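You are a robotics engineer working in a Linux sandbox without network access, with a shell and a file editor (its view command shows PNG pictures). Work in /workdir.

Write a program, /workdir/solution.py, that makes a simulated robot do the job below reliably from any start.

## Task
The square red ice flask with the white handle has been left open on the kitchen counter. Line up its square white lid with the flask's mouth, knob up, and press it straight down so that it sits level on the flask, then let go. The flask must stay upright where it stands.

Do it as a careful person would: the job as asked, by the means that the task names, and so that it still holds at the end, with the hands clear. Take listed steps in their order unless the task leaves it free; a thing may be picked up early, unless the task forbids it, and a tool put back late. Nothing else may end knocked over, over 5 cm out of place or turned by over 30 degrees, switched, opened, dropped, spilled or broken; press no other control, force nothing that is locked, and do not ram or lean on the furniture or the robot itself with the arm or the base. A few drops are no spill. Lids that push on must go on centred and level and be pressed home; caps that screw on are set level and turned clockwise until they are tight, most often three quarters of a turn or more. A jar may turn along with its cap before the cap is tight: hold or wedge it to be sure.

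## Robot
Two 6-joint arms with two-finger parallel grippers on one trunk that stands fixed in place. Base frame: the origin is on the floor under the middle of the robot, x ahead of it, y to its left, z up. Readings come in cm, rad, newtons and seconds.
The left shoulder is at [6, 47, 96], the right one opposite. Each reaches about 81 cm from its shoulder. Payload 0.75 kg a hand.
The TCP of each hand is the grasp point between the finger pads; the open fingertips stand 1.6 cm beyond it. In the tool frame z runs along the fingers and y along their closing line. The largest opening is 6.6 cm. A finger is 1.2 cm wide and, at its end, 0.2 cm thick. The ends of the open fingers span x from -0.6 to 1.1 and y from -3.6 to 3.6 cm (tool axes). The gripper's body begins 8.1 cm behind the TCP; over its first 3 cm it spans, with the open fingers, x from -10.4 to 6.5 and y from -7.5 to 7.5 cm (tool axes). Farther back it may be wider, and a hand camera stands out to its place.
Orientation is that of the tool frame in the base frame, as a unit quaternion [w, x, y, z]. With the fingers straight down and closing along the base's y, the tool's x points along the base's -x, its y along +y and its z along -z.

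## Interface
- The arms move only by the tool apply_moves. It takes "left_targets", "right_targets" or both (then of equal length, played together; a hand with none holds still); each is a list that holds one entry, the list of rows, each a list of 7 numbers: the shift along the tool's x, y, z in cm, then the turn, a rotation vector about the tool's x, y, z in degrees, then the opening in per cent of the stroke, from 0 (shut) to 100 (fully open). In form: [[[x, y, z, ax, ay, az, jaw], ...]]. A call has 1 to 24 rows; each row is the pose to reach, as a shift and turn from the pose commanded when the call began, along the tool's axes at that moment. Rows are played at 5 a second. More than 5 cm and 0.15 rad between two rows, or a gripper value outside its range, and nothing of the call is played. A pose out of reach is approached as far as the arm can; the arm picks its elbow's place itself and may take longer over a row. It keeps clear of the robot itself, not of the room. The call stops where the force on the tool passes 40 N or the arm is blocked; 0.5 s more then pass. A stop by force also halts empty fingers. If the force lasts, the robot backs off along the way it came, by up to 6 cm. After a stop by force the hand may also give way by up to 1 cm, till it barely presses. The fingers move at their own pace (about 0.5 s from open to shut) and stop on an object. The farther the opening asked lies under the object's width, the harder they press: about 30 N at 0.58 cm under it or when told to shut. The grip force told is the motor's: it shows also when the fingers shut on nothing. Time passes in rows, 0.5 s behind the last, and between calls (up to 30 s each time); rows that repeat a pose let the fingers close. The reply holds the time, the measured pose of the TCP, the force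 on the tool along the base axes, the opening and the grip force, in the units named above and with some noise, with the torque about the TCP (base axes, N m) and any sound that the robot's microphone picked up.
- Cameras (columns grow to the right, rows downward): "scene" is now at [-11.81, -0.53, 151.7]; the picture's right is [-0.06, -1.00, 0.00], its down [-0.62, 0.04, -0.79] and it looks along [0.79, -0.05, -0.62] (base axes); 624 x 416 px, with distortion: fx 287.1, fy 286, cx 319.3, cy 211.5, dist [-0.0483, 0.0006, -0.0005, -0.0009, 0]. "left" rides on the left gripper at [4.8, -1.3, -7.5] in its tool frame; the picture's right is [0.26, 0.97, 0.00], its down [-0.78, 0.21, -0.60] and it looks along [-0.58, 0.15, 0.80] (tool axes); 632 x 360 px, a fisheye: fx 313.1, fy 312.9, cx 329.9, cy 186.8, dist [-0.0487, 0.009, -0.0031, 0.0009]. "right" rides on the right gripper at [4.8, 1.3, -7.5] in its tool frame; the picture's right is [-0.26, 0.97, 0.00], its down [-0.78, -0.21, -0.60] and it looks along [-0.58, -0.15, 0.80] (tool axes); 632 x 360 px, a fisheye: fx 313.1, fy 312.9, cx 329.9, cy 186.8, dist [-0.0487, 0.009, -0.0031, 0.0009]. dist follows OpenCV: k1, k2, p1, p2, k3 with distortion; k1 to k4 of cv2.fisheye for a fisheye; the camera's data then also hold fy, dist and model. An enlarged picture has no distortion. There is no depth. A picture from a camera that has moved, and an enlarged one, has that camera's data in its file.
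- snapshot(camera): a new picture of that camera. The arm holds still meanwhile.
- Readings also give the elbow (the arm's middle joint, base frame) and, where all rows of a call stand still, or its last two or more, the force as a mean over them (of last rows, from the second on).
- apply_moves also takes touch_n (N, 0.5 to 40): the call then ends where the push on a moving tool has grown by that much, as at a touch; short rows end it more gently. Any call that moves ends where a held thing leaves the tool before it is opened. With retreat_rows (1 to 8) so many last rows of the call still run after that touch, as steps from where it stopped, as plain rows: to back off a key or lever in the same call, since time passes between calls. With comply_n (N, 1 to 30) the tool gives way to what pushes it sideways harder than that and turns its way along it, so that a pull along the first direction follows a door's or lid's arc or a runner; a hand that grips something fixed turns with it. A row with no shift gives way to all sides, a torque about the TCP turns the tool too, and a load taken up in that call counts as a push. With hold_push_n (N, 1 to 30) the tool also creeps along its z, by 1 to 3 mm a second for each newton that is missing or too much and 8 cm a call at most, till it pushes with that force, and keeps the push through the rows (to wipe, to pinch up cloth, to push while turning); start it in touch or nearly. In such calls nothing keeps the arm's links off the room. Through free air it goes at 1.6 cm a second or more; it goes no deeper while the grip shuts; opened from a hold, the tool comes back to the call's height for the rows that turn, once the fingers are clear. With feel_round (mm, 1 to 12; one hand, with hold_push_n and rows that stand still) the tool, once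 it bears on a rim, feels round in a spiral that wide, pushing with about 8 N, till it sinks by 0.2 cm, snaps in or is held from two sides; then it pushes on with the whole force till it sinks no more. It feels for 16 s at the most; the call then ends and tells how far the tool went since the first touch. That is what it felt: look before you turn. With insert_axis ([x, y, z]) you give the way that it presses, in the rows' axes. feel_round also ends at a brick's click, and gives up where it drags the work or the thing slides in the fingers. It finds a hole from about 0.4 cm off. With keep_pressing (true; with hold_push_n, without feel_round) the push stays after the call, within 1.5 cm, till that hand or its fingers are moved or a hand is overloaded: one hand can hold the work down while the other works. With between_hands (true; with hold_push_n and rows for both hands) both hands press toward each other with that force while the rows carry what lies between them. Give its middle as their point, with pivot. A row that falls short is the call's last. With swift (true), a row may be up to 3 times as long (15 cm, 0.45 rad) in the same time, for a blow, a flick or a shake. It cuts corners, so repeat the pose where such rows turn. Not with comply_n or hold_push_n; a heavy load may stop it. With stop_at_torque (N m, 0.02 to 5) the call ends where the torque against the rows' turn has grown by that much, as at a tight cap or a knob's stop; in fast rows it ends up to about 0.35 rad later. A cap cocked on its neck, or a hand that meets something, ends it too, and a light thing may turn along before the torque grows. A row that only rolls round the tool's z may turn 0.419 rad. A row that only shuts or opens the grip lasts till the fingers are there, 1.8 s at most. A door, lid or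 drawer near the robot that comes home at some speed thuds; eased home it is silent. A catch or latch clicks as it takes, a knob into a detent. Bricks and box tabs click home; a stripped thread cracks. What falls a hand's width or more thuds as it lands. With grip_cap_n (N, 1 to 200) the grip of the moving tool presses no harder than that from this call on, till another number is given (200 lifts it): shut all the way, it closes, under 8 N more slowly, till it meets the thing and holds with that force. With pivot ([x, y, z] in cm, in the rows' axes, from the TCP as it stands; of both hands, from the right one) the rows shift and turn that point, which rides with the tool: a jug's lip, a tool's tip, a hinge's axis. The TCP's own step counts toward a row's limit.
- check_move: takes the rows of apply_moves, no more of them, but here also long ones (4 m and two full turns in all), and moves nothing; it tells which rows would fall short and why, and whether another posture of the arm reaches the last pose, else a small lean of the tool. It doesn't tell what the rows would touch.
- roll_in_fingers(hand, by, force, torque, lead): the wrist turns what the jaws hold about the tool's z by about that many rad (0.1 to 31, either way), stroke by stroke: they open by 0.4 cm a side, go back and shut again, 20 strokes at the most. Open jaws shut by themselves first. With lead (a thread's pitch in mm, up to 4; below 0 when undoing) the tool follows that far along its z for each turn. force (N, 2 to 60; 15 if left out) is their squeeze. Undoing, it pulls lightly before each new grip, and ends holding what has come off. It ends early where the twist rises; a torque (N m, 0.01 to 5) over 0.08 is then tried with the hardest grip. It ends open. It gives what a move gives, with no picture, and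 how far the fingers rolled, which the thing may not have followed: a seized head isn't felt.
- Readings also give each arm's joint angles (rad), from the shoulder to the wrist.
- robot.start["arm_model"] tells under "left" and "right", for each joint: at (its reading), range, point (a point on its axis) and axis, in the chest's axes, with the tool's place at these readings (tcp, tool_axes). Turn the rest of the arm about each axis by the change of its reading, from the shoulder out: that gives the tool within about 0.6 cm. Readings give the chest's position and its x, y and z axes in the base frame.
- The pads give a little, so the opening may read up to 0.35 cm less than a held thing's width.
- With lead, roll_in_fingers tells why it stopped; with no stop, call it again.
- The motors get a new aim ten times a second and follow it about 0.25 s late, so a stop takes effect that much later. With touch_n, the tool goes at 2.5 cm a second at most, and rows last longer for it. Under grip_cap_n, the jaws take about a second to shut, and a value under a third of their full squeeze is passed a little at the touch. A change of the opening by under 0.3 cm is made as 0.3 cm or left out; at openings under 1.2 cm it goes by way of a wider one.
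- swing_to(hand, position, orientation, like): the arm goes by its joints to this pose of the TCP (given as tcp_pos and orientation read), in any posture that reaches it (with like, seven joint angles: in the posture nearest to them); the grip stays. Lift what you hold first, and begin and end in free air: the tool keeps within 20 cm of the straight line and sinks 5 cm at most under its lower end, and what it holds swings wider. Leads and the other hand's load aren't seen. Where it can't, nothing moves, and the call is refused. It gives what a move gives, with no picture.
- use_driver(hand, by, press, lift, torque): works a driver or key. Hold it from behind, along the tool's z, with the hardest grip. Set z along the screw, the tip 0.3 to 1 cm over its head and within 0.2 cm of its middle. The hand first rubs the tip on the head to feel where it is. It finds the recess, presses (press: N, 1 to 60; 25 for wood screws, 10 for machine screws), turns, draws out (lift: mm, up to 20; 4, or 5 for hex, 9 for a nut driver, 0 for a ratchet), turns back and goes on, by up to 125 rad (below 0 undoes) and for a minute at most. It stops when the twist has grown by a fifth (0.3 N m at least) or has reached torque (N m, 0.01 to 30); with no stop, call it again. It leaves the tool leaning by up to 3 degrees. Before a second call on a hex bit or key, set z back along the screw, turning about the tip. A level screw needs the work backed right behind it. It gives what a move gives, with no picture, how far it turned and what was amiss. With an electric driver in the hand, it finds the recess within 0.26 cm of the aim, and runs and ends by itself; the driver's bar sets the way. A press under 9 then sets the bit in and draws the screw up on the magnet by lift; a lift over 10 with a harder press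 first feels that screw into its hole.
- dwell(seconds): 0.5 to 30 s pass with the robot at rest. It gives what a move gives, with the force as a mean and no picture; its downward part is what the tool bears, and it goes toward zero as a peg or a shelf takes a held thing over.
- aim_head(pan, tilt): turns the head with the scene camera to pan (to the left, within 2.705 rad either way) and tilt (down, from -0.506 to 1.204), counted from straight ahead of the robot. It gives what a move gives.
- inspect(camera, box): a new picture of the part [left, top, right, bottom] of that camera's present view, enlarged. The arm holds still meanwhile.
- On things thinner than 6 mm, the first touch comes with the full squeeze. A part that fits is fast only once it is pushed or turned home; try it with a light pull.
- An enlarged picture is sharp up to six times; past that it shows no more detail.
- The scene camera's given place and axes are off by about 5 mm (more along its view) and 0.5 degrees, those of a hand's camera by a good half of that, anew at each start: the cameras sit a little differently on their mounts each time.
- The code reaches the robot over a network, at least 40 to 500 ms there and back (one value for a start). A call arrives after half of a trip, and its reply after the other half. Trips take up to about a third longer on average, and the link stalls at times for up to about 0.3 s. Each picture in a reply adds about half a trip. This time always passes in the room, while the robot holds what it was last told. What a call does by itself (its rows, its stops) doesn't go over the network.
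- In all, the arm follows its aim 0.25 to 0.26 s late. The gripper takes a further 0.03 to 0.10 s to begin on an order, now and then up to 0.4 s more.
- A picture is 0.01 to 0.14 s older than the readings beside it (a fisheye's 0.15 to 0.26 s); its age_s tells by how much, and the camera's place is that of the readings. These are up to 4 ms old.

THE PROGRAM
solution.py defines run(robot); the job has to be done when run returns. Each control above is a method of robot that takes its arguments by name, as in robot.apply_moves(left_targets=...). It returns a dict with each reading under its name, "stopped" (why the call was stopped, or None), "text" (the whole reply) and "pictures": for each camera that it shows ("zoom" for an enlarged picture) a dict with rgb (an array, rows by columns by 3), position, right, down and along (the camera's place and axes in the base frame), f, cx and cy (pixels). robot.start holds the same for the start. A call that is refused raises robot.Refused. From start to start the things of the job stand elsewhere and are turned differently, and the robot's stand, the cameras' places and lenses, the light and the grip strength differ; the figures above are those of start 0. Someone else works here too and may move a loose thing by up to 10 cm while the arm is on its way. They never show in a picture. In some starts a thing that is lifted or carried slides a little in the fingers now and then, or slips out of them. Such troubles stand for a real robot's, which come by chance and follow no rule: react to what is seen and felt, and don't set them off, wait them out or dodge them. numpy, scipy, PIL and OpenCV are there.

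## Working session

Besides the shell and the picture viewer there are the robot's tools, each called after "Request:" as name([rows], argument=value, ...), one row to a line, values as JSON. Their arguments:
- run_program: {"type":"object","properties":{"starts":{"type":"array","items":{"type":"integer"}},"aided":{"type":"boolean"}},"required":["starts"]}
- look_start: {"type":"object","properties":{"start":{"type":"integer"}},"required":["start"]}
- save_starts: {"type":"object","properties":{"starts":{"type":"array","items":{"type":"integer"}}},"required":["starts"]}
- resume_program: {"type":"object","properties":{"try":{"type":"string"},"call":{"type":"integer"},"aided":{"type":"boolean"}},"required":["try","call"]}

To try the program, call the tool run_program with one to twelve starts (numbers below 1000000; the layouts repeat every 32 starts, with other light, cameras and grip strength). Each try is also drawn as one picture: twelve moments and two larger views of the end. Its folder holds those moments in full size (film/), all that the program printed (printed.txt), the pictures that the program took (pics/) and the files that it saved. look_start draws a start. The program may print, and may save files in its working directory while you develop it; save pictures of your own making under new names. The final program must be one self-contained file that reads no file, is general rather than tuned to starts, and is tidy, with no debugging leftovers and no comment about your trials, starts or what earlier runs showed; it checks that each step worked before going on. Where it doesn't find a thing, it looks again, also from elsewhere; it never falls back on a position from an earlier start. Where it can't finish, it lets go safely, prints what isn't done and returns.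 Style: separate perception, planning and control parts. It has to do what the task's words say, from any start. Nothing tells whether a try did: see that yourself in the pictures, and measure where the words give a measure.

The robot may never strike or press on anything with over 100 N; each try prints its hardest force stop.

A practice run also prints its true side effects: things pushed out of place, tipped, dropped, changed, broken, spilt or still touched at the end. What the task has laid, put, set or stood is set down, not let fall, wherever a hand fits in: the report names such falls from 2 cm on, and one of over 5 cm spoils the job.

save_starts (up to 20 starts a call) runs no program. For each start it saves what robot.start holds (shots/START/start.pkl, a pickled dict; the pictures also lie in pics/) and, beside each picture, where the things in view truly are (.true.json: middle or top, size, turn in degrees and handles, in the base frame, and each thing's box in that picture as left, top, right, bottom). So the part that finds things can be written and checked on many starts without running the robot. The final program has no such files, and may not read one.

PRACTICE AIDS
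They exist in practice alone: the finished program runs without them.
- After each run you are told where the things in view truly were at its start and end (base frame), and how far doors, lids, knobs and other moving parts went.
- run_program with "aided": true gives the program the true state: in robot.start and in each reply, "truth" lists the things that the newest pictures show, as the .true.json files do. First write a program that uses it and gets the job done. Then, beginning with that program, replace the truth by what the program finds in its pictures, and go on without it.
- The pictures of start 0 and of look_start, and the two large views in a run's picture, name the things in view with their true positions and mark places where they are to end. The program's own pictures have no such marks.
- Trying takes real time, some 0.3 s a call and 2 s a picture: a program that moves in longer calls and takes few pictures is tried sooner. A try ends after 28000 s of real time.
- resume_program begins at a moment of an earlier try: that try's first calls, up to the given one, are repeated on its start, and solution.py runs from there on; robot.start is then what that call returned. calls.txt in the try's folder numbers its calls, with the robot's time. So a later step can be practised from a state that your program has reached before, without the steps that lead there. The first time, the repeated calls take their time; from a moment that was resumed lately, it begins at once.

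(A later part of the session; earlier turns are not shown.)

```bash
cd /workdir && cat src/a_head.py src/b_see.py src/c_find.py
```

```text
"""Close the red ice flask with its white lid.

The lid is taken by its knob, lined up over the flask's mouth under the eye of the head
camera, pressed down and let go. Where no single arm reaches both things, one arm first
sets the lid down on the counter for the other.

Lengths are in cm and angles in rad, in the base frame unless said otherwise.
"""
from contextlib import suppress
from dataclasses import dataclass, replace

import cv2
import numpy as np
from scipy.spatial.transform import Rotation


class Setback(Exception):
    """A step went wrong in a way that a fresh look and a new attempt can mend."""


class Unfinished(Exception):
    """The job can't be done."""


# ======================================================================================
# Geometry
# ======================================================================================

UP = np.array([0.0, 0.0, 1.0])
QUARTER = np.pi / 2

COUNTER_TOP = 85.0
COUNTER_SLAB = 3.9
FLASK_HEIGHT = 15.0
FLASK_HALF = 6.8
LID_HALF = 7.115
KNOB_WIDTH = 2.65


def turn_about(axis, angle):
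    """Rotation matrices about coordinate axis 0, 1 or 2, for one angle or an array of them."""
    angle = np.asarray(angle, float)
    i, j = (axis + 1) % 3, (axis + 2) % 3
    m = np.zeros(angle.shape + (3, 3))
    m[..., axis, axis] = 1.0
    m[..., i, i] = m[..., j, j] = np.cos(angle)
    m[..., j, i] = np.sin(angle)
    m[..., i, j] = -np.sin(angle)
    return m


def to_matrix(rotvec):
    return Rotation.from_rotvec(rotvec).as_matrix()


def to_rotvec(matrix):
    return Rotation.from_matrix(matrix).as_rotvec()


def squared(matrix):
    """This rotation matrix without its rounding errors."""
    return Rotation.from_matrix(matrix).as_matrix()


def within_quarter(angle):
    """The smallest turn that is the same as this one for a square thing."""
    return (angle + QUARTER / 2) % QUARTER - QUARTER / 2


@dataclass(frozen=True)
class Pose:
    """A position and axes. A thing's position is the middle of its underside."""
    p: np.ndarray
    R: np.ndarray

    @staticmethod
    def upright(p, yaw):
        return Pose(np.array(p, float), turn_about(2, yaw))

    def __matmul__(self, other):
        return Pose(self.place(other.p), squared(self.R @ other.R))

    def place(self, points):
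        return np.asarray(points) @ self.R.T + self.p

    def inverse(self):
        return Pose(-self.p @ self.R, self.R.T)

    def shifted(self, shift):
        return Pose(self.p + shift, self.R)

    def at_height(self, z, eye):
        """This pose, moved along the line of sight from the eye till it is at that height."""
        ray = self.p - eye
        return self.shifted(ray * (z - self.p[2]) / ray[2])

    def turned(self, rotvec, pivot):
        turn = to_matrix(rotvec)
        return Pose(pivot + turn @ (self.p - pivot), turn @ self.R)

    def toward(self, other, share):
        turn = to_rotvec(self.R.T @ other.R)
        return Pose(self.p + share * (other.p - self.p), self.R @ to_matrix(share * turn))

    def distance(self, other):
        return np.linalg.norm(other.p - self.p)

    def angle(self, other):
        return np.linalg.norm(to_rotvec(self.R.T @ other.R))

    @property
    def yaw(self):
        return np.arctan2(self.R[1, 0] - self.R[0, 1], self.R[0, 0] + self.R[1, 1])

    @property
    def tilt(self):
        return np.arccos(np.clip(self.R[2, 2], -1.0, 1.0))


ORIGIN = Pose(np.zeros(3), np.eye(3))


def ring(half, z, corners, power=4):
    """A level outline: a rounded square, or with power 2 a circle."""
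    angle = np.arange(corners) * 2 * np.pi / corners
    c, s = np.cos(angle), np.sin(angle)
    radius = half / (np.abs(c) ** power + np.abs(s) ** power) ** (1 / power)
    return np.stack([radius * c, radius * s, np.full(corners, z)], 1)


def block(xs, ys, zs):
    """The corners of a box."""
    return np.array([[x, y, z] for x in xs for y in ys for z in zs], float)


# Each shape is a list of convex parts, given by their corners.
LID_PLATE = np.vstack([ring(LID_HALF, 0.0, 24), ring(LID_HALF, 1.6, 24), ring(5.0, 2.42, 24), ring(1.42, 2.8, 24, 2)])
LID_KNOB = np.vstack([ring(1.42, 2.8, 24, 2), ring(1.42, 4.35, 24, 2), ring(1.27, 4.5, 24, 2)])
LID_SHAPE = [LID_PLATE, LID_KNOB]
FLASK_SHAPE = [np.vstack([ring(6.2, 0.0, 28), ring(FLASK_HALF, FLASK_HEIGHT, 28)])]

# The open hand, in tool axes.
HAND_FINGERS = np.vstack([block((-0.5, 0.5), (-3.6, 3.6), (1.6,)), block((-2.8, 3.0), (-6.0, 6.0), (-5.2, -8.1))])
HAND_RAIL = block((-2.8, 2.8), (-7.5, -4.0, 4.0, 7.5), (-8.1, -11.1))
HAND_CAMERA = np.vstack([block((6.6,), (-2.3, 2.3), (-8.3,)), block((2.8, 5.7), (-2.3, 2.3), (-7.1, -9.6))])
HAND_BRACKET = block((-10.4, -2.8), (-2.6, 2.6), (-9.0, -14.5))
HAND_WRIST = block((-3.3, 3.3), (-4.2, 4.2), (-11.1, -16.0, -22.0))
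HAND_SHAPE = [HAND_FINGERS, HAND_RAIL, HAND_CAMERA, HAND_BRACKET, HAND_WRIST]
FOREARM_SHAPE = block((-4.0, 4.0), (-4.5, 4.5), (0.0, -34.0))


@dataclass(frozen=True)
class World:
    """The head camera's place, the x of the counter's front edge, and where the things stand."""
    eye: np.ndarray
    edge: float
    flask: Pose
    lid: Pose

    @property
    def seat(self):
        """The lid's pose when it closes the flask."""
        return Pose.upright(self.flask.place(FLASK_HEIGHT * UP), self.flask.yaw)

    def is_high(self, place):
        """Whether a lid there is about level with the rim or above it."""
        return place[2] > self.seat.p[2] - 2.0


class Kinematics:
    """One arm: waist, shoulder and elbow place the wrist, whose three joints meet in a point.

    Poses may come in arrays. The main angles are the heading, the upper arm's lean from
    upright and the forearm's bend from straight.
    """

    def __init__(self, start, hand):
        model = start["arm_model"][hand]
        shoulder, elbow, wrist = np.array(model["point"], float)[[1, 3, 5]]
        self.shoulder = shoulder + start["chest position"]
        self.upper = np.linalg.norm(elbow - shoulder)
        self.fore = np.linalg.norm(wrist - elbow)
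        self.tool = np.linalg.norm(model["tcp"] - wrist)

    def wrist(self, p, R):
        """The wrist's place, counted from the shoulder."""
        return p - self.tool * R[..., 2] - self.shoulder

    def slack(self, p, R):
        """How far the wrist is short of the arm's full stretch."""
        return self.upper + self.fore - np.linalg.norm(self.wrist(p, R), axis=-1)

    def within_reach(self, tool):
        """This pose, drawn toward the shoulder if it would stretch the arm out."""
        wrist = self.wrist(tool.p, tool.R)
        return tool.shifted(wrist / np.linalg.norm(wrist) * min(self.slack(tool.p, tool.R) - 0.3, 0.0))

    def main_angles(self, p, R):
        x, y, z = np.moveaxis(self.wrist(p, R), -1, 0)
        a, b = self.upper, self.fore
        d = np.clip(np.sqrt(x * x + y * y + z * z), 10.0, a + b - 1e-3)
        lean = np.arctan2(np.hypot(x, y), z) - np.arccos((a * a + d * d - b * b) / (2 * a * d))
        bend = np.arccos((d * d - a * a - b * b) / (2 * a * b))
        return np.stack([np.arctan2(y, x), lean, bend], -1)

    def forearm_axes(self, angles):
        """Axes whose z runs along the forearm and whose y is the elbow's axis."""
        return turn_about(2, angles[..., 0]) @ turn_about(1, angles[..., 1] + angles[..., 2])

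    def elbow(self, angles):
        return self.shoulder + self.upper * (turn_about(2, angles[0]) @ turn_about(1, angles[1]))[:, 2]

    def pose(self, angles, R):
        """The tool's pose at these main angles, with these tool axes."""
        return Pose(self.elbow(angles) + self.fore * self.forearm_axes(angles)[:, 2] + self.tool * R[:, 2], R)

    def wrist_angles(self, p, R):
        """The forearm's roll and the wrist's bend."""
        fingers = np.einsum("...ji,...j->...i", self.forearm_axes(self.main_angles(p, R)), R[..., 2])
        return np.arctan2(fingers[..., 1], fingers[..., 0]), np.arccos(np.clip(fingers[..., 2], -1.0, 1.0))

    def forearm(self, p, R):
        """The wrist's place and the forearm's axes, in which FOREARM_SHAPE is given."""
        return self.shoulder + self.wrist(p, R), self.forearm_axes(self.main_angles(p, R))

    def shape(self, tool):
        """The hand and the forearm as convex parts in the base frame."""
        return [tool.place(part) for part in HAND_SHAPE] + [Pose(*self.forearm(tool.p, tool.R)).place(FOREARM_SHAPE)]


# ======================================================================================
# Perception: fitting outlines
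# ======================================================================================

OUTLINE_STEP = 0.25


class View:
    """One picture with its camera."""

    def __init__(self, picture):
        self.rgb = picture["rgb"].astype(np.float32)
        self.height, self.width = self.rgb.shape[:2]
        self.position = np.array(picture["position"], float)
        self.axes = np.array([picture[k] for k in ("right", "down", "along")], float)
        self.focal = np.array([picture["f"], picture.get("fy", picture["f"])], float)
        self.centre = np.array([picture["cx"], picture["cy"]], float)
        self.fisheye = picture.get("model") == "fisheye"
        self.dist = np.array(picture.get("dist", np.zeros(5)), float)

    def project(self, points):
        x, y, z = np.moveaxis((np.asarray(points) - self.position) @ self.axes.T, -1, 0)
        if self.fisheye:
            r = np.hypot(x, y) + 1e-9
            theta = np.arctan2(r, z)
            gain = theta / r * np.polyval(np.r_[self.dist[3::-1], 1.0], theta ** 2)
            a, b = x * gain, y * gain
        else:
            k1, k2, p1, p2, k3 = self.dist
            x, y = x / z, y / z
            r2 = x * x + y * y
            gain = np.polyval([k3, k2, k1, 1.0], r2)
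            a = x * gain + 2 * p1 * x * y + p2 * (r2 + 2 * x * x)
            b = y * gain + 2 * p2 * x * y + p1 * (r2 + 2 * y * y)
        return np.stack([a, b], -1) * self.focal + self.centre

    def contains(self, pixels, margin=0.0):
        upper = np.array([self.width, self.height]) - 1 - margin
        return np.all((pixels >= margin) & (pixels <= upper), -1)

    def whiteness(self):
        return self.rgb.min(2)

    def redness(self):
        return self.rgb[..., 0] - self.rgb[..., 1:].max(2)


def sample(image, pixels):
    """The image's values at an array of pixel positions."""
    flat = pixels.reshape(len(pixels), -1, 2).astype(np.float32)
    values = cv2.remap(image, flat, None, cv2.INTER_LINEAR, borderMode=cv2.BORDER_REPLICATE)
    return values.reshape(pixels.shape[:-1] + image.shape[2:])


def silhouette(part, pose, eye, spacing):
    """Points round a convex part's outline as seen from the eye, and the outline's direction there."""
    rays = pose.place(part) - eye
    ahead = rays.mean(0) / np.linalg.norm(rays.mean(0))
    side = np.cross(ahead, UP)
    side /= np.linalg.norm(side)
    flat = np.stack([rays @ side, rays @ np.cross(ahead, side)], 1) / np.maximum(rays @ ahead, 0.1)[:, None]
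    corners = part[cv2.convexHull(flat.astype(np.float32), returnPoints=False)[:, 0]]
    sides = np.roll(corners, -1, 0) - corners
    lengths = np.linalg.norm(sides, axis=1)
    ends = np.cumsum(lengths)
    along = np.arange(spacing / 2, ends[-1], spacing)
    k = np.searchsorted(ends, along)
    directions = sides[k] / lengths[k, None]
    return corners[k] + directions * (along - ends[k] + lengths[k])[:, None], directions


def square(radius):
    return np.ones((2 * radius + 1,) * 2, np.uint8)


def cover(view, parts, pose, grow=0):
    """A mask of the pixels that these parts hide."""
    mask = np.zeros((view.height, view.width), np.uint8)
    for part in parts:
        points, _ = silhouette(part, pose, view.position, 0.3)
        cv2.fillPoly(mask, [np.round(view.project(pose.place(points))).astype(np.int32)], 1)
    return cv2.dilate(mask, square(grow))


def arm_mask(view, parts):
    """A mask of the dark grey areas about where the arm's parts are expected."""
    smooth = cv2.blur(view.rgb, (3, 3))
    dark = (smooth.max(2) < 0.5 * np.percentile(smooth.min(2), 98)) & (np.ptp(smooth, axis=2) < 25)
    solid = cv2.morphologyEx(dark.astype(np.uint8), cv2.MORPH_OPEN, square(4))
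    return cv2.dilate(solid & cover(view, parts, ORIGIN, 12), square(7))


def outline(view, shape, pose, hidden=None):
    """A shape's visible outline: points in its own axes, their pixels and the outward normals."""
    found = []
    for part in shape:
        points, directions = silhouette(part, pose, view.position, OUTLINE_STEP)
        pixels = view.project(pose.place(points))
        tangents = view.project(pose.place(points + 0.01 * directions)) - pixels
        normals = tangents[:, ::-1] * [1, -1] / (np.linalg.norm(tangents, axis=1)[:, None] + 1e-9)
        keep = view.contains(pixels, 5)
        for other in shape:
            if other is not part:
                keep &= sample(cover(view, [other], pose, 2), pixels) == 0
        if hidden is not None:
            keep &= sample(hidden, pixels) == 0
        found.append((points[keep], pixels[keep], normals[keep]))
    return [np.concatenate(column) for column in zip(*found)]


def edge_profiles(tone, pixels, normals, reach, width):
    """How much each place along each normal looks like the end of an even, bright area."""
    steps = np.arange(-reach - width, reach + width + 1)
    across = np.linspace(-width, width, 5)
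    tangents = normals[:, ::-1] * [-1, 1]
    grid = (pixels[:, None, None] + steps[:, None, None] * normals[:, None, None]
            + across[:, None] * tangents[:, None, None])
    values = sample(tone, grid)
    windows = np.lib.stride_tricks.sliding_window_view(values.mean(2), width, axis=1).mean(2)
    rough = np.lib.stride_tricks.sliding_window_view(values.std(2), width, axis=1).mean(2)
    count = 2 * reach + 1
    return windows[:, :count] - windows[:, -count:] - 2.0 * rough[:, :count]


def find_edges(tone, pixels, normals, reach, width):
    """The offset along each normal to the best edge, and that edge's strength."""
    score = edge_profiles(tone, pixels, normals, reach + 1, width)
    rows = np.arange(len(score))
    best = score[:, 1:-1].argmax(1) + 1
    before, peak, after = (score[rows, best + k] for k in (-1, 0, 1))
    is_peak = (peak >= before) & (peak >= after)
    fraction = 0.5 * (after - before) / np.maximum(2 * peak - before - after, 1e-6)
    return best - reach - 1 + np.clip(fraction, -0.5, 0.5), np.where(is_peak, peak, 0.0)


@dataclass(frozen=True)
class Fit:
    """A pose found in a picture, the share of its visible outline that lies on an edge, and that outline's length."""
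    pose: Pose
    support: float
    visible: float


def fit_shape(view, tone, shape, prior, spread, reaches, pivot=None, hidden=None):
    """Move a shape till its outline lies on the picture's edges.

    The pose may stray from the prior by about `spread`: three shifts, then three turns about
    the pivot. `reaches` tells, round by round, how many pixels away edges are sought.
    """
    pivot = prior.p if pivot is None else pivot
    spread = np.asarray(spread, float)

    def posed(x):
        return prior.turned(x[3:] * spread[3:], pivot).shifted(x[:3] * spread[:3])

    x = np.zeros(6)
    support = 0.0
    for reach in reaches:
        points, pixels, normals = outline(view, shape, posed(x), hidden)
        if len(points) < 15:
            return Fit(prior, 0.0, 0.0)
        offsets, strength = find_edges(tone, pixels, normals, reach, 2 if reach < 5 else 4)
        edges = pixels + offsets[:, None] * normals
        trust = np.clip((strength - 4.0) / 20.0, 0.0, 1.0)

        def misses(x):
            return np.sum((view.project(posed(x).place(points)) - edges) * normals, 1)

        slopes = np.stack([misses(x + 1e-3 * e) - misses(x) for e in np.eye(6)], 1) / 1e-3
        for scale in np.geomspace(reach, max(reach / 5, 0.6), 5):
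            miss = misses(x)
            weight = trust / (1 + (miss / scale) ** 2) ** 2 / (2 * scale) ** 2
            normal_matrix = slopes.T @ (slopes * weight[:, None]) + np.eye(6)
            x = x - np.linalg.solve(normal_matrix, slopes.T @ (weight * miss) + x)
        support = float(np.mean((np.abs(misses(x)) < 1.2) & (trust > 0.2)))
    return Fit(posed(x), support, OUTLINE_STEP * len(points))


# ======================================================================================
# Perception: finding the things in a picture
# ======================================================================================

def find_counter_edge(view):
    """The x where the stone slab begins above the red cabinets, or None."""
    x, y = np.meshgrid(np.arange(35.0, 75.0, 0.1), np.arange(-45.0, 45.0, 1.0), indexing="ij")
    pixels = view.project(np.stack([x, y, np.full_like(x, COUNTER_TOP - COUNTER_SLAB)], -1))
    profile = np.median(sample(view.whiteness() - view.redness(), pixels), 1)
    means = np.convolve(profile, np.ones(20) / 20, "valid")
    rise = means[20:] - means[:-20]
    return float(x[rise.argmax() + 20, 0]) if rise.max() > 15 else None


def guess_flasks(view, edge):
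    """Rough places of large, strongly red things that stand on the counter, likeliest first."""
    x, y = np.meshgrid(np.arange(edge, edge + 60.0, 0.5), np.arange(-70.0, 70.0, 0.5), indexing="ij")
    pixels = view.project(np.stack([x, y, np.full_like(x, COUNTER_TOP)], -1))
    red = (view.redness() > 0.5 * view.rgb[..., 0] + 5).astype(np.float32)
    mask = ((sample(red, pixels) > 0.5) & view.contains(pixels)).astype(np.uint8)
    mask = cv2.morphologyEx(mask, cv2.MORPH_OPEN, np.ones((3, 3), np.uint8))
    mask = cv2.morphologyEx(mask, cv2.MORPH_CLOSE, np.ones((11, 11), np.uint8))     # across the handle
    count, labels, stats, _ = cv2.connectedComponentsWithStats(mask)
    guesses = []
    for k in sorted(range(1, count), key=lambda k: -stats[k, cv2.CC_STAT_AREA])[:2]:
        if stats[k, cv2.CC_STAT_AREA] > 200:
            points = np.stack([x[labels == k], y[labels == k]], 1)
            away = points.mean(0) - view.position[:2]
            away /= np.linalg.norm(away)
            aside = np.array([-away[1], away[0]])
            depth = points @ away
            middle = depth.min() + 0.97 * FLASK_HALF
            foot = points[depth < middle + 2.0] @ aside
            guesses.append(np.r_[middle * away + 0.5 * (foot.min() + foot.max()) * aside, COUNTER_TOP])
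    return guesses


def guess_lids(view, edge):
    """Rough places of even, white patches of the lid's size, on the counter or at the rim's height, likeliest first."""
    x, y = np.meshgrid(np.arange(edge - 12.0, edge + 42.0, 0.5), np.arange(-75.0, 75.0, 0.5), indexing="ij")
    radius = np.hypot(*np.mgrid[-11:11.1:0.5, -11:11.1:0.5])

    def mean_over(image, area):
        return cv2.filter2D(image, -1, area.astype(np.float32) / area.sum())

    guesses = []
    for level in (COUNTER_TOP, COUNTER_TOP + FLASK_HEIGHT):
        pixels = view.project(np.stack([x, y, np.full_like(x, level + 1.3)], -1))
        white = sample(view.whiteness(), pixels) * view.contains(pixels)
        inside = mean_over(white, radius < 6.0)
        uneven = np.sqrt(np.maximum(mean_over(white ** 2, radius < 6.0) - inside ** 2, 0.0))
        score = inside - uneven - mean_over(white, (radius > 9.0) & (radius < 11.0))
        score[(x < edge - 2.0) | (x > edge + 32.0)] = 0.0
        for _ in range(3):
            best = np.unravel_index(score.argmax(), score.shape)
            if score[best] > 10:
                guesses.append((score[best], np.array([x[best], y[best], level])))
            score[np.hypot(x - x[best], y - y[best]) < 10.0] = 0.0
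    return [place for _, place in sorted(guesses, key=lambda guess: -guess[0])]


# How far a fit may stray from where a thing is expected: along x, y, z, then about them.
STANDING = (2.0, 2.0, 1.0, 0.01, 0.01, 0.3)
SLIDING = (2.0, 2.0, 0.03, 0.002, 0.002, 0.3)
LYING = (2.0, 2.0, 1.0, 0.03, 0.03, 0.3)
HELD = (1.0, 1.0, 0.6, 0.06, 0.06, 0.12)
FROM_THE_HAND = (1.0, 1.0, 1.0, 0.07, 0.07, 0.07)

SEARCHES = ((40, 30, 20, 10, 5, 3, 3), (10, 5, 3, 3))
# The support from which a fit is believed. The flask's handle, and white things behind the lid, take some of it.
LIKELY, SURE = 0.55, 0.7


def best_fit(view, tone, shape, priors, spread, pivot, hidden):
    """The best supported of the fits that start from each of the priors."""
    fits = [fit_shape(view, tone, shape, prior, spread, search, pivot, hidden)
            for prior in priors for search in SEARCHES]
    return max(fits, key=lambda fit: fit.support)


def any_way_round(pose):
    """A square thing's pose, turned in steps through a quarter turn."""
    return [pose.turned(yaw * UP, pose.p) for yaw in np.arange(4) * QUARTER / 4]


def round_about(pose, step):
    """A pose and its neighbours along each axis."""
    return [pose] + [pose.shifted(step * way * [1.0, 1.0, 0.6]) for way in np.vstack([np.eye(3), -np.eye(3)])]


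def fit_flask(view, priors, spread, hidden):
    return best_fit(view, view.redness(), FLASK_SHAPE, priors, spread, None, hidden)


def fit_lid(view, priors, spread, pivot=None, hidden=None):
    """Fit the lid. While that leaves doubt, start afresh from round about the prior, then round about the result."""
    fit = best_fit(view, view.whiteness(), LID_SHAPE, priors, spread, pivot, hidden)
    for step, enough in ((1.6, 0.93), (3.5, SURE), (1.0, 0.93), (0.6, 0.93)):
        if fit.support < enough:
            centre = priors[0] if len(priors) == 1 and step > 1.0 else fit.pose
            other = best_fit(view, view.whiteness(), LID_SHAPE, round_about(centre, step), spread, pivot, hidden)
            fit = other if other.support > fit.support + 0.02 else fit
    return fit


def misfit(thing, goal):
    """How far a square thing is from its goal: sideways, in its turn, and in its tilt."""
    return np.linalg.norm((thing.p - goal.p)[:2]), abs(within_quarter(thing.yaw - goal.yaw)), thing.tilt


def is_within(thing, goal, tolerance):
    return bool(np.all(np.array(misfit(thing, goal)) < tolerance))


def rests_at(lid, goal, tolerance):
    """Whether the lid is at its goal, and at the goal's very height."""
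    return is_within(lid, goal, tolerance) and abs(lid.p[2] - goal.p[2]) < 0.1


# ======================================================================================
# Perception: working the cameras
# ======================================================================================

HEAD_AIMS = [(0.0, 0.7), (0.4, 0.8), (-0.4, 0.8)]       # pan and tilt


class Eyes:
    """Takes pictures and finds the things in them."""

    def __init__(self, robot):
        self.robot = robot
        self.wide = {}
        self.first_flask = None     # keeps a flask's height and tilt as the head camera sees them

    def picture(self, camera):
        self.wide[camera] = View(self.robot.snapshot(camera=camera)["pictures"][camera])
        return self.wide[camera]

    def look(self, aim):
        """Turn the head to this pan and tilt and take a picture."""
        self.robot.aim_head(pan=aim[0], tilt=aim[1])
        return self.picture("scene")

    def close_up(self, centre, half, camera="scene"):
        """An enlarged picture of what lies within `half` of the centre, aimed by the camera's last picture."""
        wide = self.wide[camera]
        size = np.array([wide.width, wide.height])
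        span = np.minimum(wide.focal[0] * half / np.linalg.norm(centre - wide.position) * size / wide.height, size / 2)
        middle = np.clip(wide.project(centre), span, size - span)
        box = np.round(np.r_[middle - span, middle + span]).astype(int).tolist()
        return View(self.robot.inspect(camera=camera, box=box)["pictures"]["zoom"])

    def sight_flask(self, priors, spread, lid, arm_parts=()):
        """Fit the flask in a close-up, leaving out what the lid and an arm hide."""
        view = self.close_up(priors[0].p + 9.0 * UP, 14.0)
        return fit_flask(view, priors, spread, cover(view, LID_SHAPE, lid, 5) | arm_mask(view, arm_parts))

    def find_edge(self):
        """The x of the counter's front edge."""
        for aim in HEAD_AIMS:
            edge = find_counter_edge(self.look(aim))
            if edge:
                return edge
        raise Unfinished("the counter is nowhere to be seen")

    def find_flask(self, edge, lid):
        """The flask's pose from the head camera, sought wherever a camera's last picture hints at it, or None."""
        for place in (place for view in self.wide.values() for place in guess_flasks(view, edge)):
            known = self.first_flask
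            prior = Pose(np.r_[place[:2], known.p[2]], known.R) if known else Pose.upright(place, 0.0)
            fit = self.sight_flask(any_way_round(prior), SLIDING if known else STANDING, lid)
            if fit.support > LIKELY:
                self.first_flask = known or fit.pose
                return fit.pose
        return None

    def find_lid(self, edge, camera="scene"):
        """The lid's pose, sought in this camera's last picture, or None."""
        best, support = None, LIKELY
        for place in guess_lids(self.wide[camera], edge):
            view = self.close_up(place + 2.0 * UP, 10.0, camera)
            fit = fit_lid(view, any_way_round(Pose.upright(place, 0.0)), LYING)
            if fit.support > support:
                best, support = fit.pose, fit.support
            if support > SURE:
                break
        return best

    def rested(self, lid, height):
        """A lid's pose from the head camera, made exact if the lid is seen about at this height."""
        return lid.at_height(height, self.wide["scene"].position) if abs(lid.p[2] - height) < 0.6 else lid
```

```bash
cd /workdir && cat src/d_plan.py src/e_arm.py
```

```text
# ======================================================================================
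# Planning
# ======================================================================================
# A way is a list of stations. A station is a lid's place with the heading and pitch of the
# hand that would hold its knob there. Each entry may be an array, with one entry an option.

GRIP_HEIGHT = 3.9       # where the fingers' middle line crosses the knob, above the lid's underside
GRIP_LEAD = 0.3         # how far beyond the TCP it does so
LIFT = 3.0              # the gap under a carried lid
PASSING = 19.0          # how far from the flask's middle the lid rises
HIGH_ROAD = COUNTER_TOP + FLASK_HEIGHT + 3.0
PITCHES = np.radians([19, 22, 25, 28, 31, 35, 40, 45, 50])
LOOKING_PITCH = np.radians(45)
MOST_TIP = np.radians(20)
RELAY_COST = 4.0
HOPELESS = 1e3

HAND_POINTS = np.vstack(HAND_SHAPE)
LID_POINTS = ring(LID_HALF, 0.0, 16)


def tool_axes(heading, pitch):
    """Axes with the fingers pointing `pitch` below the horizontal and the hand's camera under them."""
    return turn_about(2, heading) @ turn_about(1, QUARTER + np.asarray(pitch))


def tool_at(lid_p, heading, pitch):
    """The tool's position and axes at a station."""
    R = tool_axes(heading, pitch)
    return lid_p + GRIP_HEIGHT * UP - GRIP_LEAD * R[..., 2], R


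def station_of(tool):
    """The station at which the tool has this pose."""
    x, y, z = fingers = tool.R[:, 2]
    return tool.p - GRIP_HEIGHT * UP + GRIP_LEAD * fingers, np.arctan2(y, x), np.arcsin(-z)


def eased(arm, lid_p, heading, pitch, flattest):
    """This station, with a flatter pitch where the arm would be nearly stretched out."""
    for _ in range(7):
        tight = arm.slack(*tool_at(lid_p, heading, pitch)) < 4.0
        pitch = np.where(tight, np.maximum(pitch - 0.05, flattest), pitch)
    return lid_p, heading, pitch


def way_in(arm, lid_p, heading, pitch):
    """An empty hand's way to the knob: high up, a look from afar, a close look, and there."""
    ahead = turn_about(2, heading)[..., 0]
    far = lid_p - 9.5 * ahead + 5.5 * UP
    high = far - 4.0 * ahead + np.maximum(HIGH_ROAD - far[..., 2:], 2.0) * UP
    steep = np.maximum(pitch, LOOKING_PITCH)
    return [eased(arm, high, heading, steep, pitch), eased(arm, far, heading, steep, pitch),
            (lid_p - 2.0 * ahead + 2.2 * UP, heading, pitch), (lid_p, heading, pitch)]


def way_over(arm, world, start, goal, heading, pitch, turn, lift):
    """The lid's way: lifted, under way, over the goal, and there. It changes its level well beside the flask."""
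    lifted, over = start + lift * UP, goal + LIFT * UP
    climb = (over - lifted)[..., 2:]
    out = (start - world.flask.p) * [1, 1, 0]
    beside = lifted - out * np.maximum(1.0 - PASSING / (np.linalg.norm(out, axis=-1, keepdims=True) + 1e-6), 0.0)
    middle = np.select([climb > 5.0, climb < -5.0], [beside + climb * UP, over - climb * UP], 0.5 * (lifted + over))
    first, second = (np.linalg.norm((middle - end)[..., :2], axis=-1) for end in (lifted, over))
    return [(lifted, heading, pitch),
            eased(arm, middle, heading + turn * first / (first + second + 1e-6), pitch, pitch - MOST_TIP),
            (over, heading + turn, pitch), (goal, heading + turn, pitch)]


def along(way):
    """Tool positions and axes at and between a way's stations (axes: option, step)."""
    count = len(way)
    blend = np.stack([np.interp(np.arange(3 * count - 2) / 3, np.arange(count), row) for row in np.eye(count)], 1)
    places, headings, pitches = (np.stack(column, 1) for column in zip(*way))
    return tool_at(blend @ places, headings @ blend.T, pitches @ blend.T)


def placed(points, p, R):
    """Points given in some axes, in the base frame, for an array of poses of those axes."""
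    return points @ np.swapaxes(R, -1, -2) + p[..., None, :]


def flask_distance(flask, points):
    """How far points are from the flask, with room for its handle on any side."""
    local = (points - flask.p) @ flask.R
    x, y, z = np.abs(local[..., 0]), np.abs(local[..., 1]), local[..., 2]

    def prism(half, corner, low, high):
        aside = np.hypot(np.maximum(x - half + corner, 0), np.maximum(y - half + corner, 0)) - corner
        return np.hypot(np.maximum(aside, 0), np.maximum(np.maximum(low - z, z - high), 0))

    return np.minimum(prism(FLASK_HALF, 3.7, 0.0, FLASK_HEIGHT), prism(8.0, 4.3, 8.5, 13.0))


def share_in_sight(arm, eye, lid_p, p, R):
    """How much of the lid's edge the hand and the forearm leave in the head camera's sight, for each option."""
    rays = LID_POINTS + lid_p[:, None] - eye
    hidden = np.zeros(rays.shape[:2], bool)
    for part, (origin, axes) in [(part, (p, R)) for part in HAND_SHAPE[1:]] + [(FOREARM_SHAPE, arm.forearm(p, R))]:
        local_eye = (eye - origin)[:, None] @ axes
        crossings = np.stack([(side - local_eye) / (rays @ axes + 1e-9) for side in (part.min(0), part.max(0))])
        hidden |= crossings.min(0).max(2) < np.minimum(crossings.max(0).min(2), 1.0)
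    return 1.0 - hidden.mean(1)


def penalty(value, fine, limit):
    """0 while the value is on the good side of `fine`, rising to 4 at the limit, hopeless beyond."""
    excess = np.maximum((value - fine) / (limit - fine), 0.0)
    return 4.0 * excess ** 2 + HOPELESS * (excess > 1.0)


def posture_cost(arm, world, p, R):
    """The cost of tool poses (axes: option, step): stretch, wrist singularity, flask and counter."""
    roll, bend = arm.wrist_angles(p, R)
    camera = placed(HAND_CAMERA, p, R)
    headroom = np.maximum(camera[..., 2] - COUNTER_TOP, world.edge - 1.0 - camera[..., 0])
    slack = arm.slack(p, R).min(1)
    return (2.0 * penalty(slack, 5.5, 0.6) + 3.0 * penalty(slack, 3.0, 0.6)
            + penalty(bend.min(1), 0.35, 0.08) + penalty(bend.max(1), 1.5, 1.9)
            + penalty(np.abs(roll).max(1), 1.5, 2.4)
            + 2.0 * penalty(flask_distance(world.flask, placed(HAND_POINTS, p, R)).min((1, 2)), 3.0, 0.7)
            + 2.0 * penalty(headroom.min((1, 2)), 2.5, 0.6))


def carry_cost(arm, world, start, yaw, goal, heading, pitch, turn, holding):
    """The cost of taking, carrying and leaving the lid, for each option."""
    carried = along(way_over(arm, world, start, goal, heading, pitch, turn, 0.0 if holding else LIFT)[:-1])
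    ways = [carried, along(way_in(arm, goal, heading + turn, pitch))]
    if not holding:
        ways.append(along(way_in(arm, start, heading, pitch)))
    p, R = (np.concatenate(column, 1) for column in zip(*ways))

    grip_p, grip_R = tool_at(start, heading, pitch)
    rim_in_tool = (placed(LID_POINTS, start, turn_about(2, yaw)) - grip_p[:, None]) @ grip_R
    gaps = flask_distance(world.flask, placed(rim_in_tool[:, None], *carried)).min(2)
    sight = share_in_sight(arm, world.eye, goal, *tool_at(goal, heading + turn, pitch))
    return (posture_cost(arm, world, p, R) + 2.0 * penalty(sight, 0.45, -0.01)
            + 2.0 * penalty(gaps.min(1), np.minimum(2.5, gaps[:, 0]), np.minimum(0.7, gaps[:, 0] - 0.5))
            + penalty(np.maximum(np.abs(heading), np.abs(heading + turn)), 1.05, 1.5)
            + ((pitch - np.radians(38)) / 0.4) ** 2 + 0.5 * turn ** 2)


def combinations(*values):
    """Every combination of the values' entries, as one array each."""
    picks = np.meshgrid(*[np.arange(len(v)) for v in values], indexing="ij")
    return [np.asarray(v)[pick.ravel()] for v, pick in zip(values, picks)]


@dataclass(frozen=True)
class Carry:
    """One hand takes the lid from this heading and pitch, turns it and sets it down at the goal."""
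    hand: str
    heading: float
    pitch: float
    turn: float
    goal: Pose
    closes: bool
    cost: float


def heading_to(arm, place):
    return np.arctan2(place[1] - arm.shoulder[1], place[0] - arm.shoulder[0])


def in_range(arm, places):
    return np.linalg.norm(places - arm.shoulder, axis=-1) < arm.upper + arm.fore + arm.tool - 1.0


def best_carry(arms, world, goal, failed):
    """The cheapest way to bring the lid to the goal, or None. It shuns the headings of the failed carries."""
    lid, best = world.lid, None
    for hand, arm in arms.items():
        if not in_range(arm, np.array([goal.p, lid.p])).all():
            continue
        start, yaw, end, heading, pitch, turn = combinations(
            [lid.p], [lid.yaw], [goal.p], heading_to(arm, lid.p) + np.radians(np.arange(-70, 71, 4)), PITCHES,
            within_quarter(goal.yaw - lid.yaw) + QUARTER * np.array([-1, 0, 1]))
        cost = carry_cost(arm, world, start, yaw, end, heading, pitch, turn, False)
        cost += sum(3.0 * (np.abs(heading - carry.heading) < 0.15) for carry in failed if carry.hand == hand)
        k = cost.argmin()
        if cost[k] < (best.cost if best else HOPELESS):
            closes = goal.distance(world.seat) < 0.1
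            best = Carry(hand, heading[k], pitch[k], turn[k], Pose.upright(goal.p, lid.yaw + turn[k]), closes, cost[k])
    return best


def counter_spots(world, gap=1.0):
    """Places along the counter's front where the lid lies clear of the flask, and the cost of their risk."""
    inset, y = combinations([3.0, 4.0, 5.5, 7.0, 9.0], np.arange(-43.0, 43.0, 1.5))
    places = np.stack([world.edge + inset, y, np.full_like(y, world.flask.p[2])], 1)
    free = flask_distance(world.flask, places) > LID_HALF + gap
    return places[free], 2.0 * penalty(inset[free], 6.5, 2.9)


def rim_spots(arms, world):
    """Places where the lid rests on the rim, a little toward either arm, and the cost of their risk."""
    shift, heading = combinations([2.5, 3.5, 4.5], [heading_to(arm, world.seat.p) for arm in arms.values()])
    return world.seat.p - shift[:, None] * turn_about(2, heading)[..., 0], 1.0 + penalty(shift, 2.0, 4.6)


def relay_spots(arms, world):
    """Poses that both arms reach and from which one can close the flask, with that cost, cheapest first."""
    spots = []
    for place, risk in zip(*map(np.concatenate, zip(counter_spots(world), rim_spots(arms, world)))):
        if not all(in_range(arm, place) for arm in arms.values()):
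            continue
        for arm in (arm for arm in arms.values() if in_range(arm, world.seat.p)):
            start, end, heading, last, pitch = combinations(
                [place], [world.seat.p], heading_to(arm, place) + np.radians(np.arange(-30, 21, 10)),
                heading_to(arm, world.seat.p) + np.radians([-20, -10, 0, 10, 20]), PITCHES[:7])
            yaw = world.flask.yaw - (last - heading)
            cost = risk + carry_cost(arm, world, start, yaw, end, heading, pitch, last - heading, False)
            if not world.is_high(place):
                rims = placed(LID_POINTS, start + 10.0 * UP, turn_about(2, yaw))
                cost += 2.0 * penalty(flask_distance(world.flask, rims).min(1), 2.5, 0.7)
            if cost.min() < HOPELESS:
                spots.append((cost.min(), Pose.upright(place, yaw[cost.argmin()])))
    return sorted(spots, key=lambda spot: spot[0])


def plan_carry(arms, world, failed):
    """The next carry: onto the flask, or to a spot from where that is much easier. None if there is none."""
    best = best_carry(arms, world, world.seat, failed)
    total = best.cost if best else HOPELESS
    if not best or (total > RELAY_COST and not world.is_high(world.lid.p)):
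        for cost, spot in relay_spots(arms, world)[:20]:
            if cost + RELAY_COST >= total:
                break
            carry = best_carry(arms, world, spot, failed)
            if carry and carry.cost + cost + RELAY_COST < total:
                best, total = carry, carry.cost + cost + RELAY_COST
    return best


def plan_parking(hand, arm, world, heading, pitch):
    """The easiest carry of the held lid to the counter, so far from the flask that it may have been moved."""
    lid = world.lid
    places, risks = counter_spots(world, 13.0)
    start, yaw, spot, heading, pitch, turn = combinations(
        [lid.p], [lid.yaw], np.arange(len(places)), [heading], [pitch], np.radians(np.arange(-45, 46, 15)))
    cost = (risks[spot] + 0.05 * np.linalg.norm(places[spot] - start, axis=1)
            + carry_cost(arm, world, start, yaw, places[spot], heading, pitch, turn, True))
    k = cost.argmin()
    return Carry(hand, heading[k], pitch[k], turn[k], Pose.upright(places[spot[k]], lid.yaw + turn[k]), False, cost[k])


# ======================================================================================
# Control: one arm
# ======================================================================================

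OPEN, AJAR, SHUT = 100.0, 52.0, 0.0     # per cent; ajar, the fingers just clear the knob
FAST, SLOW = 2.0, 0.6                   # cm a row

# Waist, shoulder and elbow stay this far beyond their command while they turn up or down.
LAG_RISING = np.array([-0.002, 0.006, 0.0])
LAG_FALLING = np.array([0.002, 0.043, 0.014])
STANDSTILL = np.array([0.0008, 0.0015, 0.004])      # a smaller step doesn't count as a turn
JOINT_STIFFNESS = np.array([21500.0, 21500.0, 30000.0])     # N cm / rad
WRIST_STIFFNESS = 30000.0

REST_POSTURE = [-0.1, -0.45, 0.0, 1.9, 0.05, 1.15, -0.1]


class Arm:
    """Moves one hand, making up for the play in its joints and for the errors of its readings.

    Poses given to it and `tool` are as the head camera sees them; `reading` and `command` are
    as the motors count.
    """

    def __init__(self, robot, hand):
        self.robot, self.hand = robot, hand
        self.model = Kinematics(robot.start, hand)
        self.offset, self.twist = np.zeros(3), np.eye(3)
        self.jaw = OPEN
        self.read(robot.start)
        self.command = self.holding_command()

    def read(self, reply):
        w, x, y, z = reply[f"{self.hand}_orientation"]
        axes = Rotation.from_quat([x, y, z, w]).as_matrix()
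        self.reading = Pose(np.array(reply[f"{self.hand}_tcp_pos"], float), axes)
        self.gap = reply[f"{self.hand}_finger_gap"]
        self.force = np.array(reply[f"{self.hand}_wrist_force"], float)

    @property
    def tool(self):
        return Pose(self.reading.p - self.offset, self.reading.R @ self.twist.T)

    @property
    def push(self):
        """How hard the tool presses down. The elbow's friction reads as a force along the arm, which is left out."""
        x, y, z = self.model.wrist(self.reading.p, self.reading.R)
        return self.force[2] - z * (self.force[:2] @ [x, y]) / (x * x + y * y)

    @property
    def shape(self):
        return self.model.shape(self.tool)

    def calibrate(self, tool):
        """Take note that the tool has been seen at this pose."""
        self.offset, self.twist = self.reading.p - tool.p, squared(tool.R.T @ self.reading.R)

    def play(self, commands):
        """Run through these commands. False if the robot stopped the arm on the way."""
        poses = []
        for last, command in zip([self.command] + commands, commands):
            count = int(max(last.distance(command) / 3.5, last.angle(command) / 0.12)) + 1
            poses += [last.toward(command, (k + 1) / count) for k in range(count)]
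        for first in range(0, len(poses), 24):
            steps = [self.command.inverse() @ pose for pose in poses[first:first + 24]]
            rows = [[*step.p.tolist(), *np.degrees(to_rotvec(step.R)).tolist(), self.jaw] for step in steps]
            reply = self.robot.apply_moves(**{f"{self.hand}_targets": [rows]})
            self.read(reply)
            self.command = self.holding_command() if reply["stopped"] else self.command @ steps[-1]
            if reply["stopped"]:
                return False
        return True

    def command_for(self, angles, lag, R):
        """The command under which the main joints, with this lag, stand at these angles and the tool at R."""
        model = self.model
        return model.pose(angles - lag, model.forearm_axes(angles - lag) @ model.forearm_axes(angles).T @ R)

    def holding_command(self):
        """The command that the robot holds after a stop: it just bears the arm's weight."""
        angles = self.model.main_angles(self.reading.p, self.reading.R)
        return self.command_for(angles, 0.5 * (LAG_RISING + LAG_FALLING), self.reading.R)

    def commands_to(self, goal, pace):
        """Commands that lead the reading straight to the goal. A joint takes up its play before it turns back."""
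        model, last = self.model, self.reading
        angles = model.main_angles(last.p, last.R)
        lag = angles - model.main_angles(self.command.p, self.command.R)
        trim = self.command_for(angles, lag, last.R).R.T @ self.command.R
        count = int(max(last.distance(goal), 25.0 * last.angle(goal)) / pace) + 1
        commands, turned_at = [], angles
        for k in range(count):
            pose = model.within_reach(self.reading.toward(goal, (k + 1) / count))
            ahead = model.main_angles(pose.p, pose.R)
            rising, falling = ahead > turned_at + STANDSTILL, ahead < turned_at - STANDSTILL
            new_lag = np.select([rising, falling], [np.minimum(lag, LAG_RISING), np.maximum(lag, LAG_FALLING)], lag)
            if np.abs(new_lag - lag).max() > 0.015:
                commands.append(self.command_for(angles, new_lag, last.R @ trim))
            commands.append(self.command_for(ahead, new_lag, pose.R @ trim))
            turned_at = np.where(rising | falling, ahead, turned_at)
            last, angles, lag = pose, ahead, new_lag
        return commands

    def move(self, target, pace=FAST):
        """Go straight to the target. Near full stretch the joints' friction alone can stop a call."""
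        goal = Pose(target.p + self.offset, target.R @ self.twist)
        holding = self.jaw == SHUT
        for _ in range(5):
            arrived = self.play(self.commands_to(goal, pace))
            if holding and not self.holds_something():
                raise Setback("the lid has slipped out of the fingers")
            if arrived:
                return
        raise Setback(f"the {self.hand} arm is blocked")

    def settle(self, target):
        """Go to a near target and trim what is left over sideways."""
        for _ in range(3):
            self.move(target, SLOW)
            if np.all(np.abs(self.tool.p - target.p) < [0.12, 0.12, 0.7]):
                return

    def bear(self, force):
        """Push straight down with about this force. Each joint is wound up by its share, so nothing slides."""
        model, tool = self.model, self.reading
        angles = model.main_angles(tool.p, tool.R)
        out = turn_about(2, angles[0])[:, 0]
        levers = np.array([0.0, (tool.p - model.shoulder) @ out, (tool.p - model.elbow(angles)) @ out])
        lag = LAG_RISING * [0, 1, 1] - force * levers / JOINT_STIFFNESS
        droop = to_matrix(force * model.tool * np.cross(UP, tool.R[:, 2]) / WRIST_STIFFNESS)
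        command = self.command_for(angles, lag, droop @ tool.R)
        return self.play([self.command.toward(command, share) for share in (0.25, 0.5, 0.75, 1.0, 1.0, 1.0)])

    def touch_down(self):
        """Sink gently till what the hand holds rests on something."""
        for _ in range(10):
            height = self.reading.p[2]
            self.bear(4.0)
            if height - self.reading.p[2] < 0.25:
                return
        raise Setback("the lid finds nothing to rest on")

    def grip(self, jaw):
        self.jaw = jaw
        self.play([self.command] * 4)

    def holds_something(self):
        return self.jaw == SHUT and self.gap > 1.0

    def let_go(self):
        """Take the load off and rise from the lid before opening wide, so that no finger drags it."""
        self.bear(-4.0)
        self.grip(AJAR)
        self.move(self.tool.shifted(1.8 * UP), SLOW)
        self.grip(OPEN)

    def rest_pose(self):
        """A pose in front of the shoulder, short of the counter and out of the head camera's way."""
        return Pose(np.array([38.0, 1.05 * self.model.shoulder[1], 112.0]), tool_axes(0.0, np.radians(60)))

    def lookout_pose(self, edge):
        """A pose from which the hand's camera looks along the counter from this arm's side."""
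        side = np.sign(self.model.shoulder[1])
        return Pose(np.array([edge - 2.0, 30.0 * side, 113.0]), tool_axes(-0.8 * side, np.radians(72)))

    def swing_to_rest(self):
        """Go to rest by the joints, which brings the wrist the right way round."""
        rest = self.rest_pose()
        x, y, z, w = Rotation.from_matrix(rest.R).as_quat().tolist()
        try:
            reply = self.robot.swing_to(hand=self.hand, position=rest.p.tolist(), orientation=[w, x, y, z],
                                        like=REST_POSTURE)
        except self.robot.Refused:
            self.move(rest)
        else:
            self.read(reply)
            self.command = self.holding_command() if reply["stopped"] else rest
```

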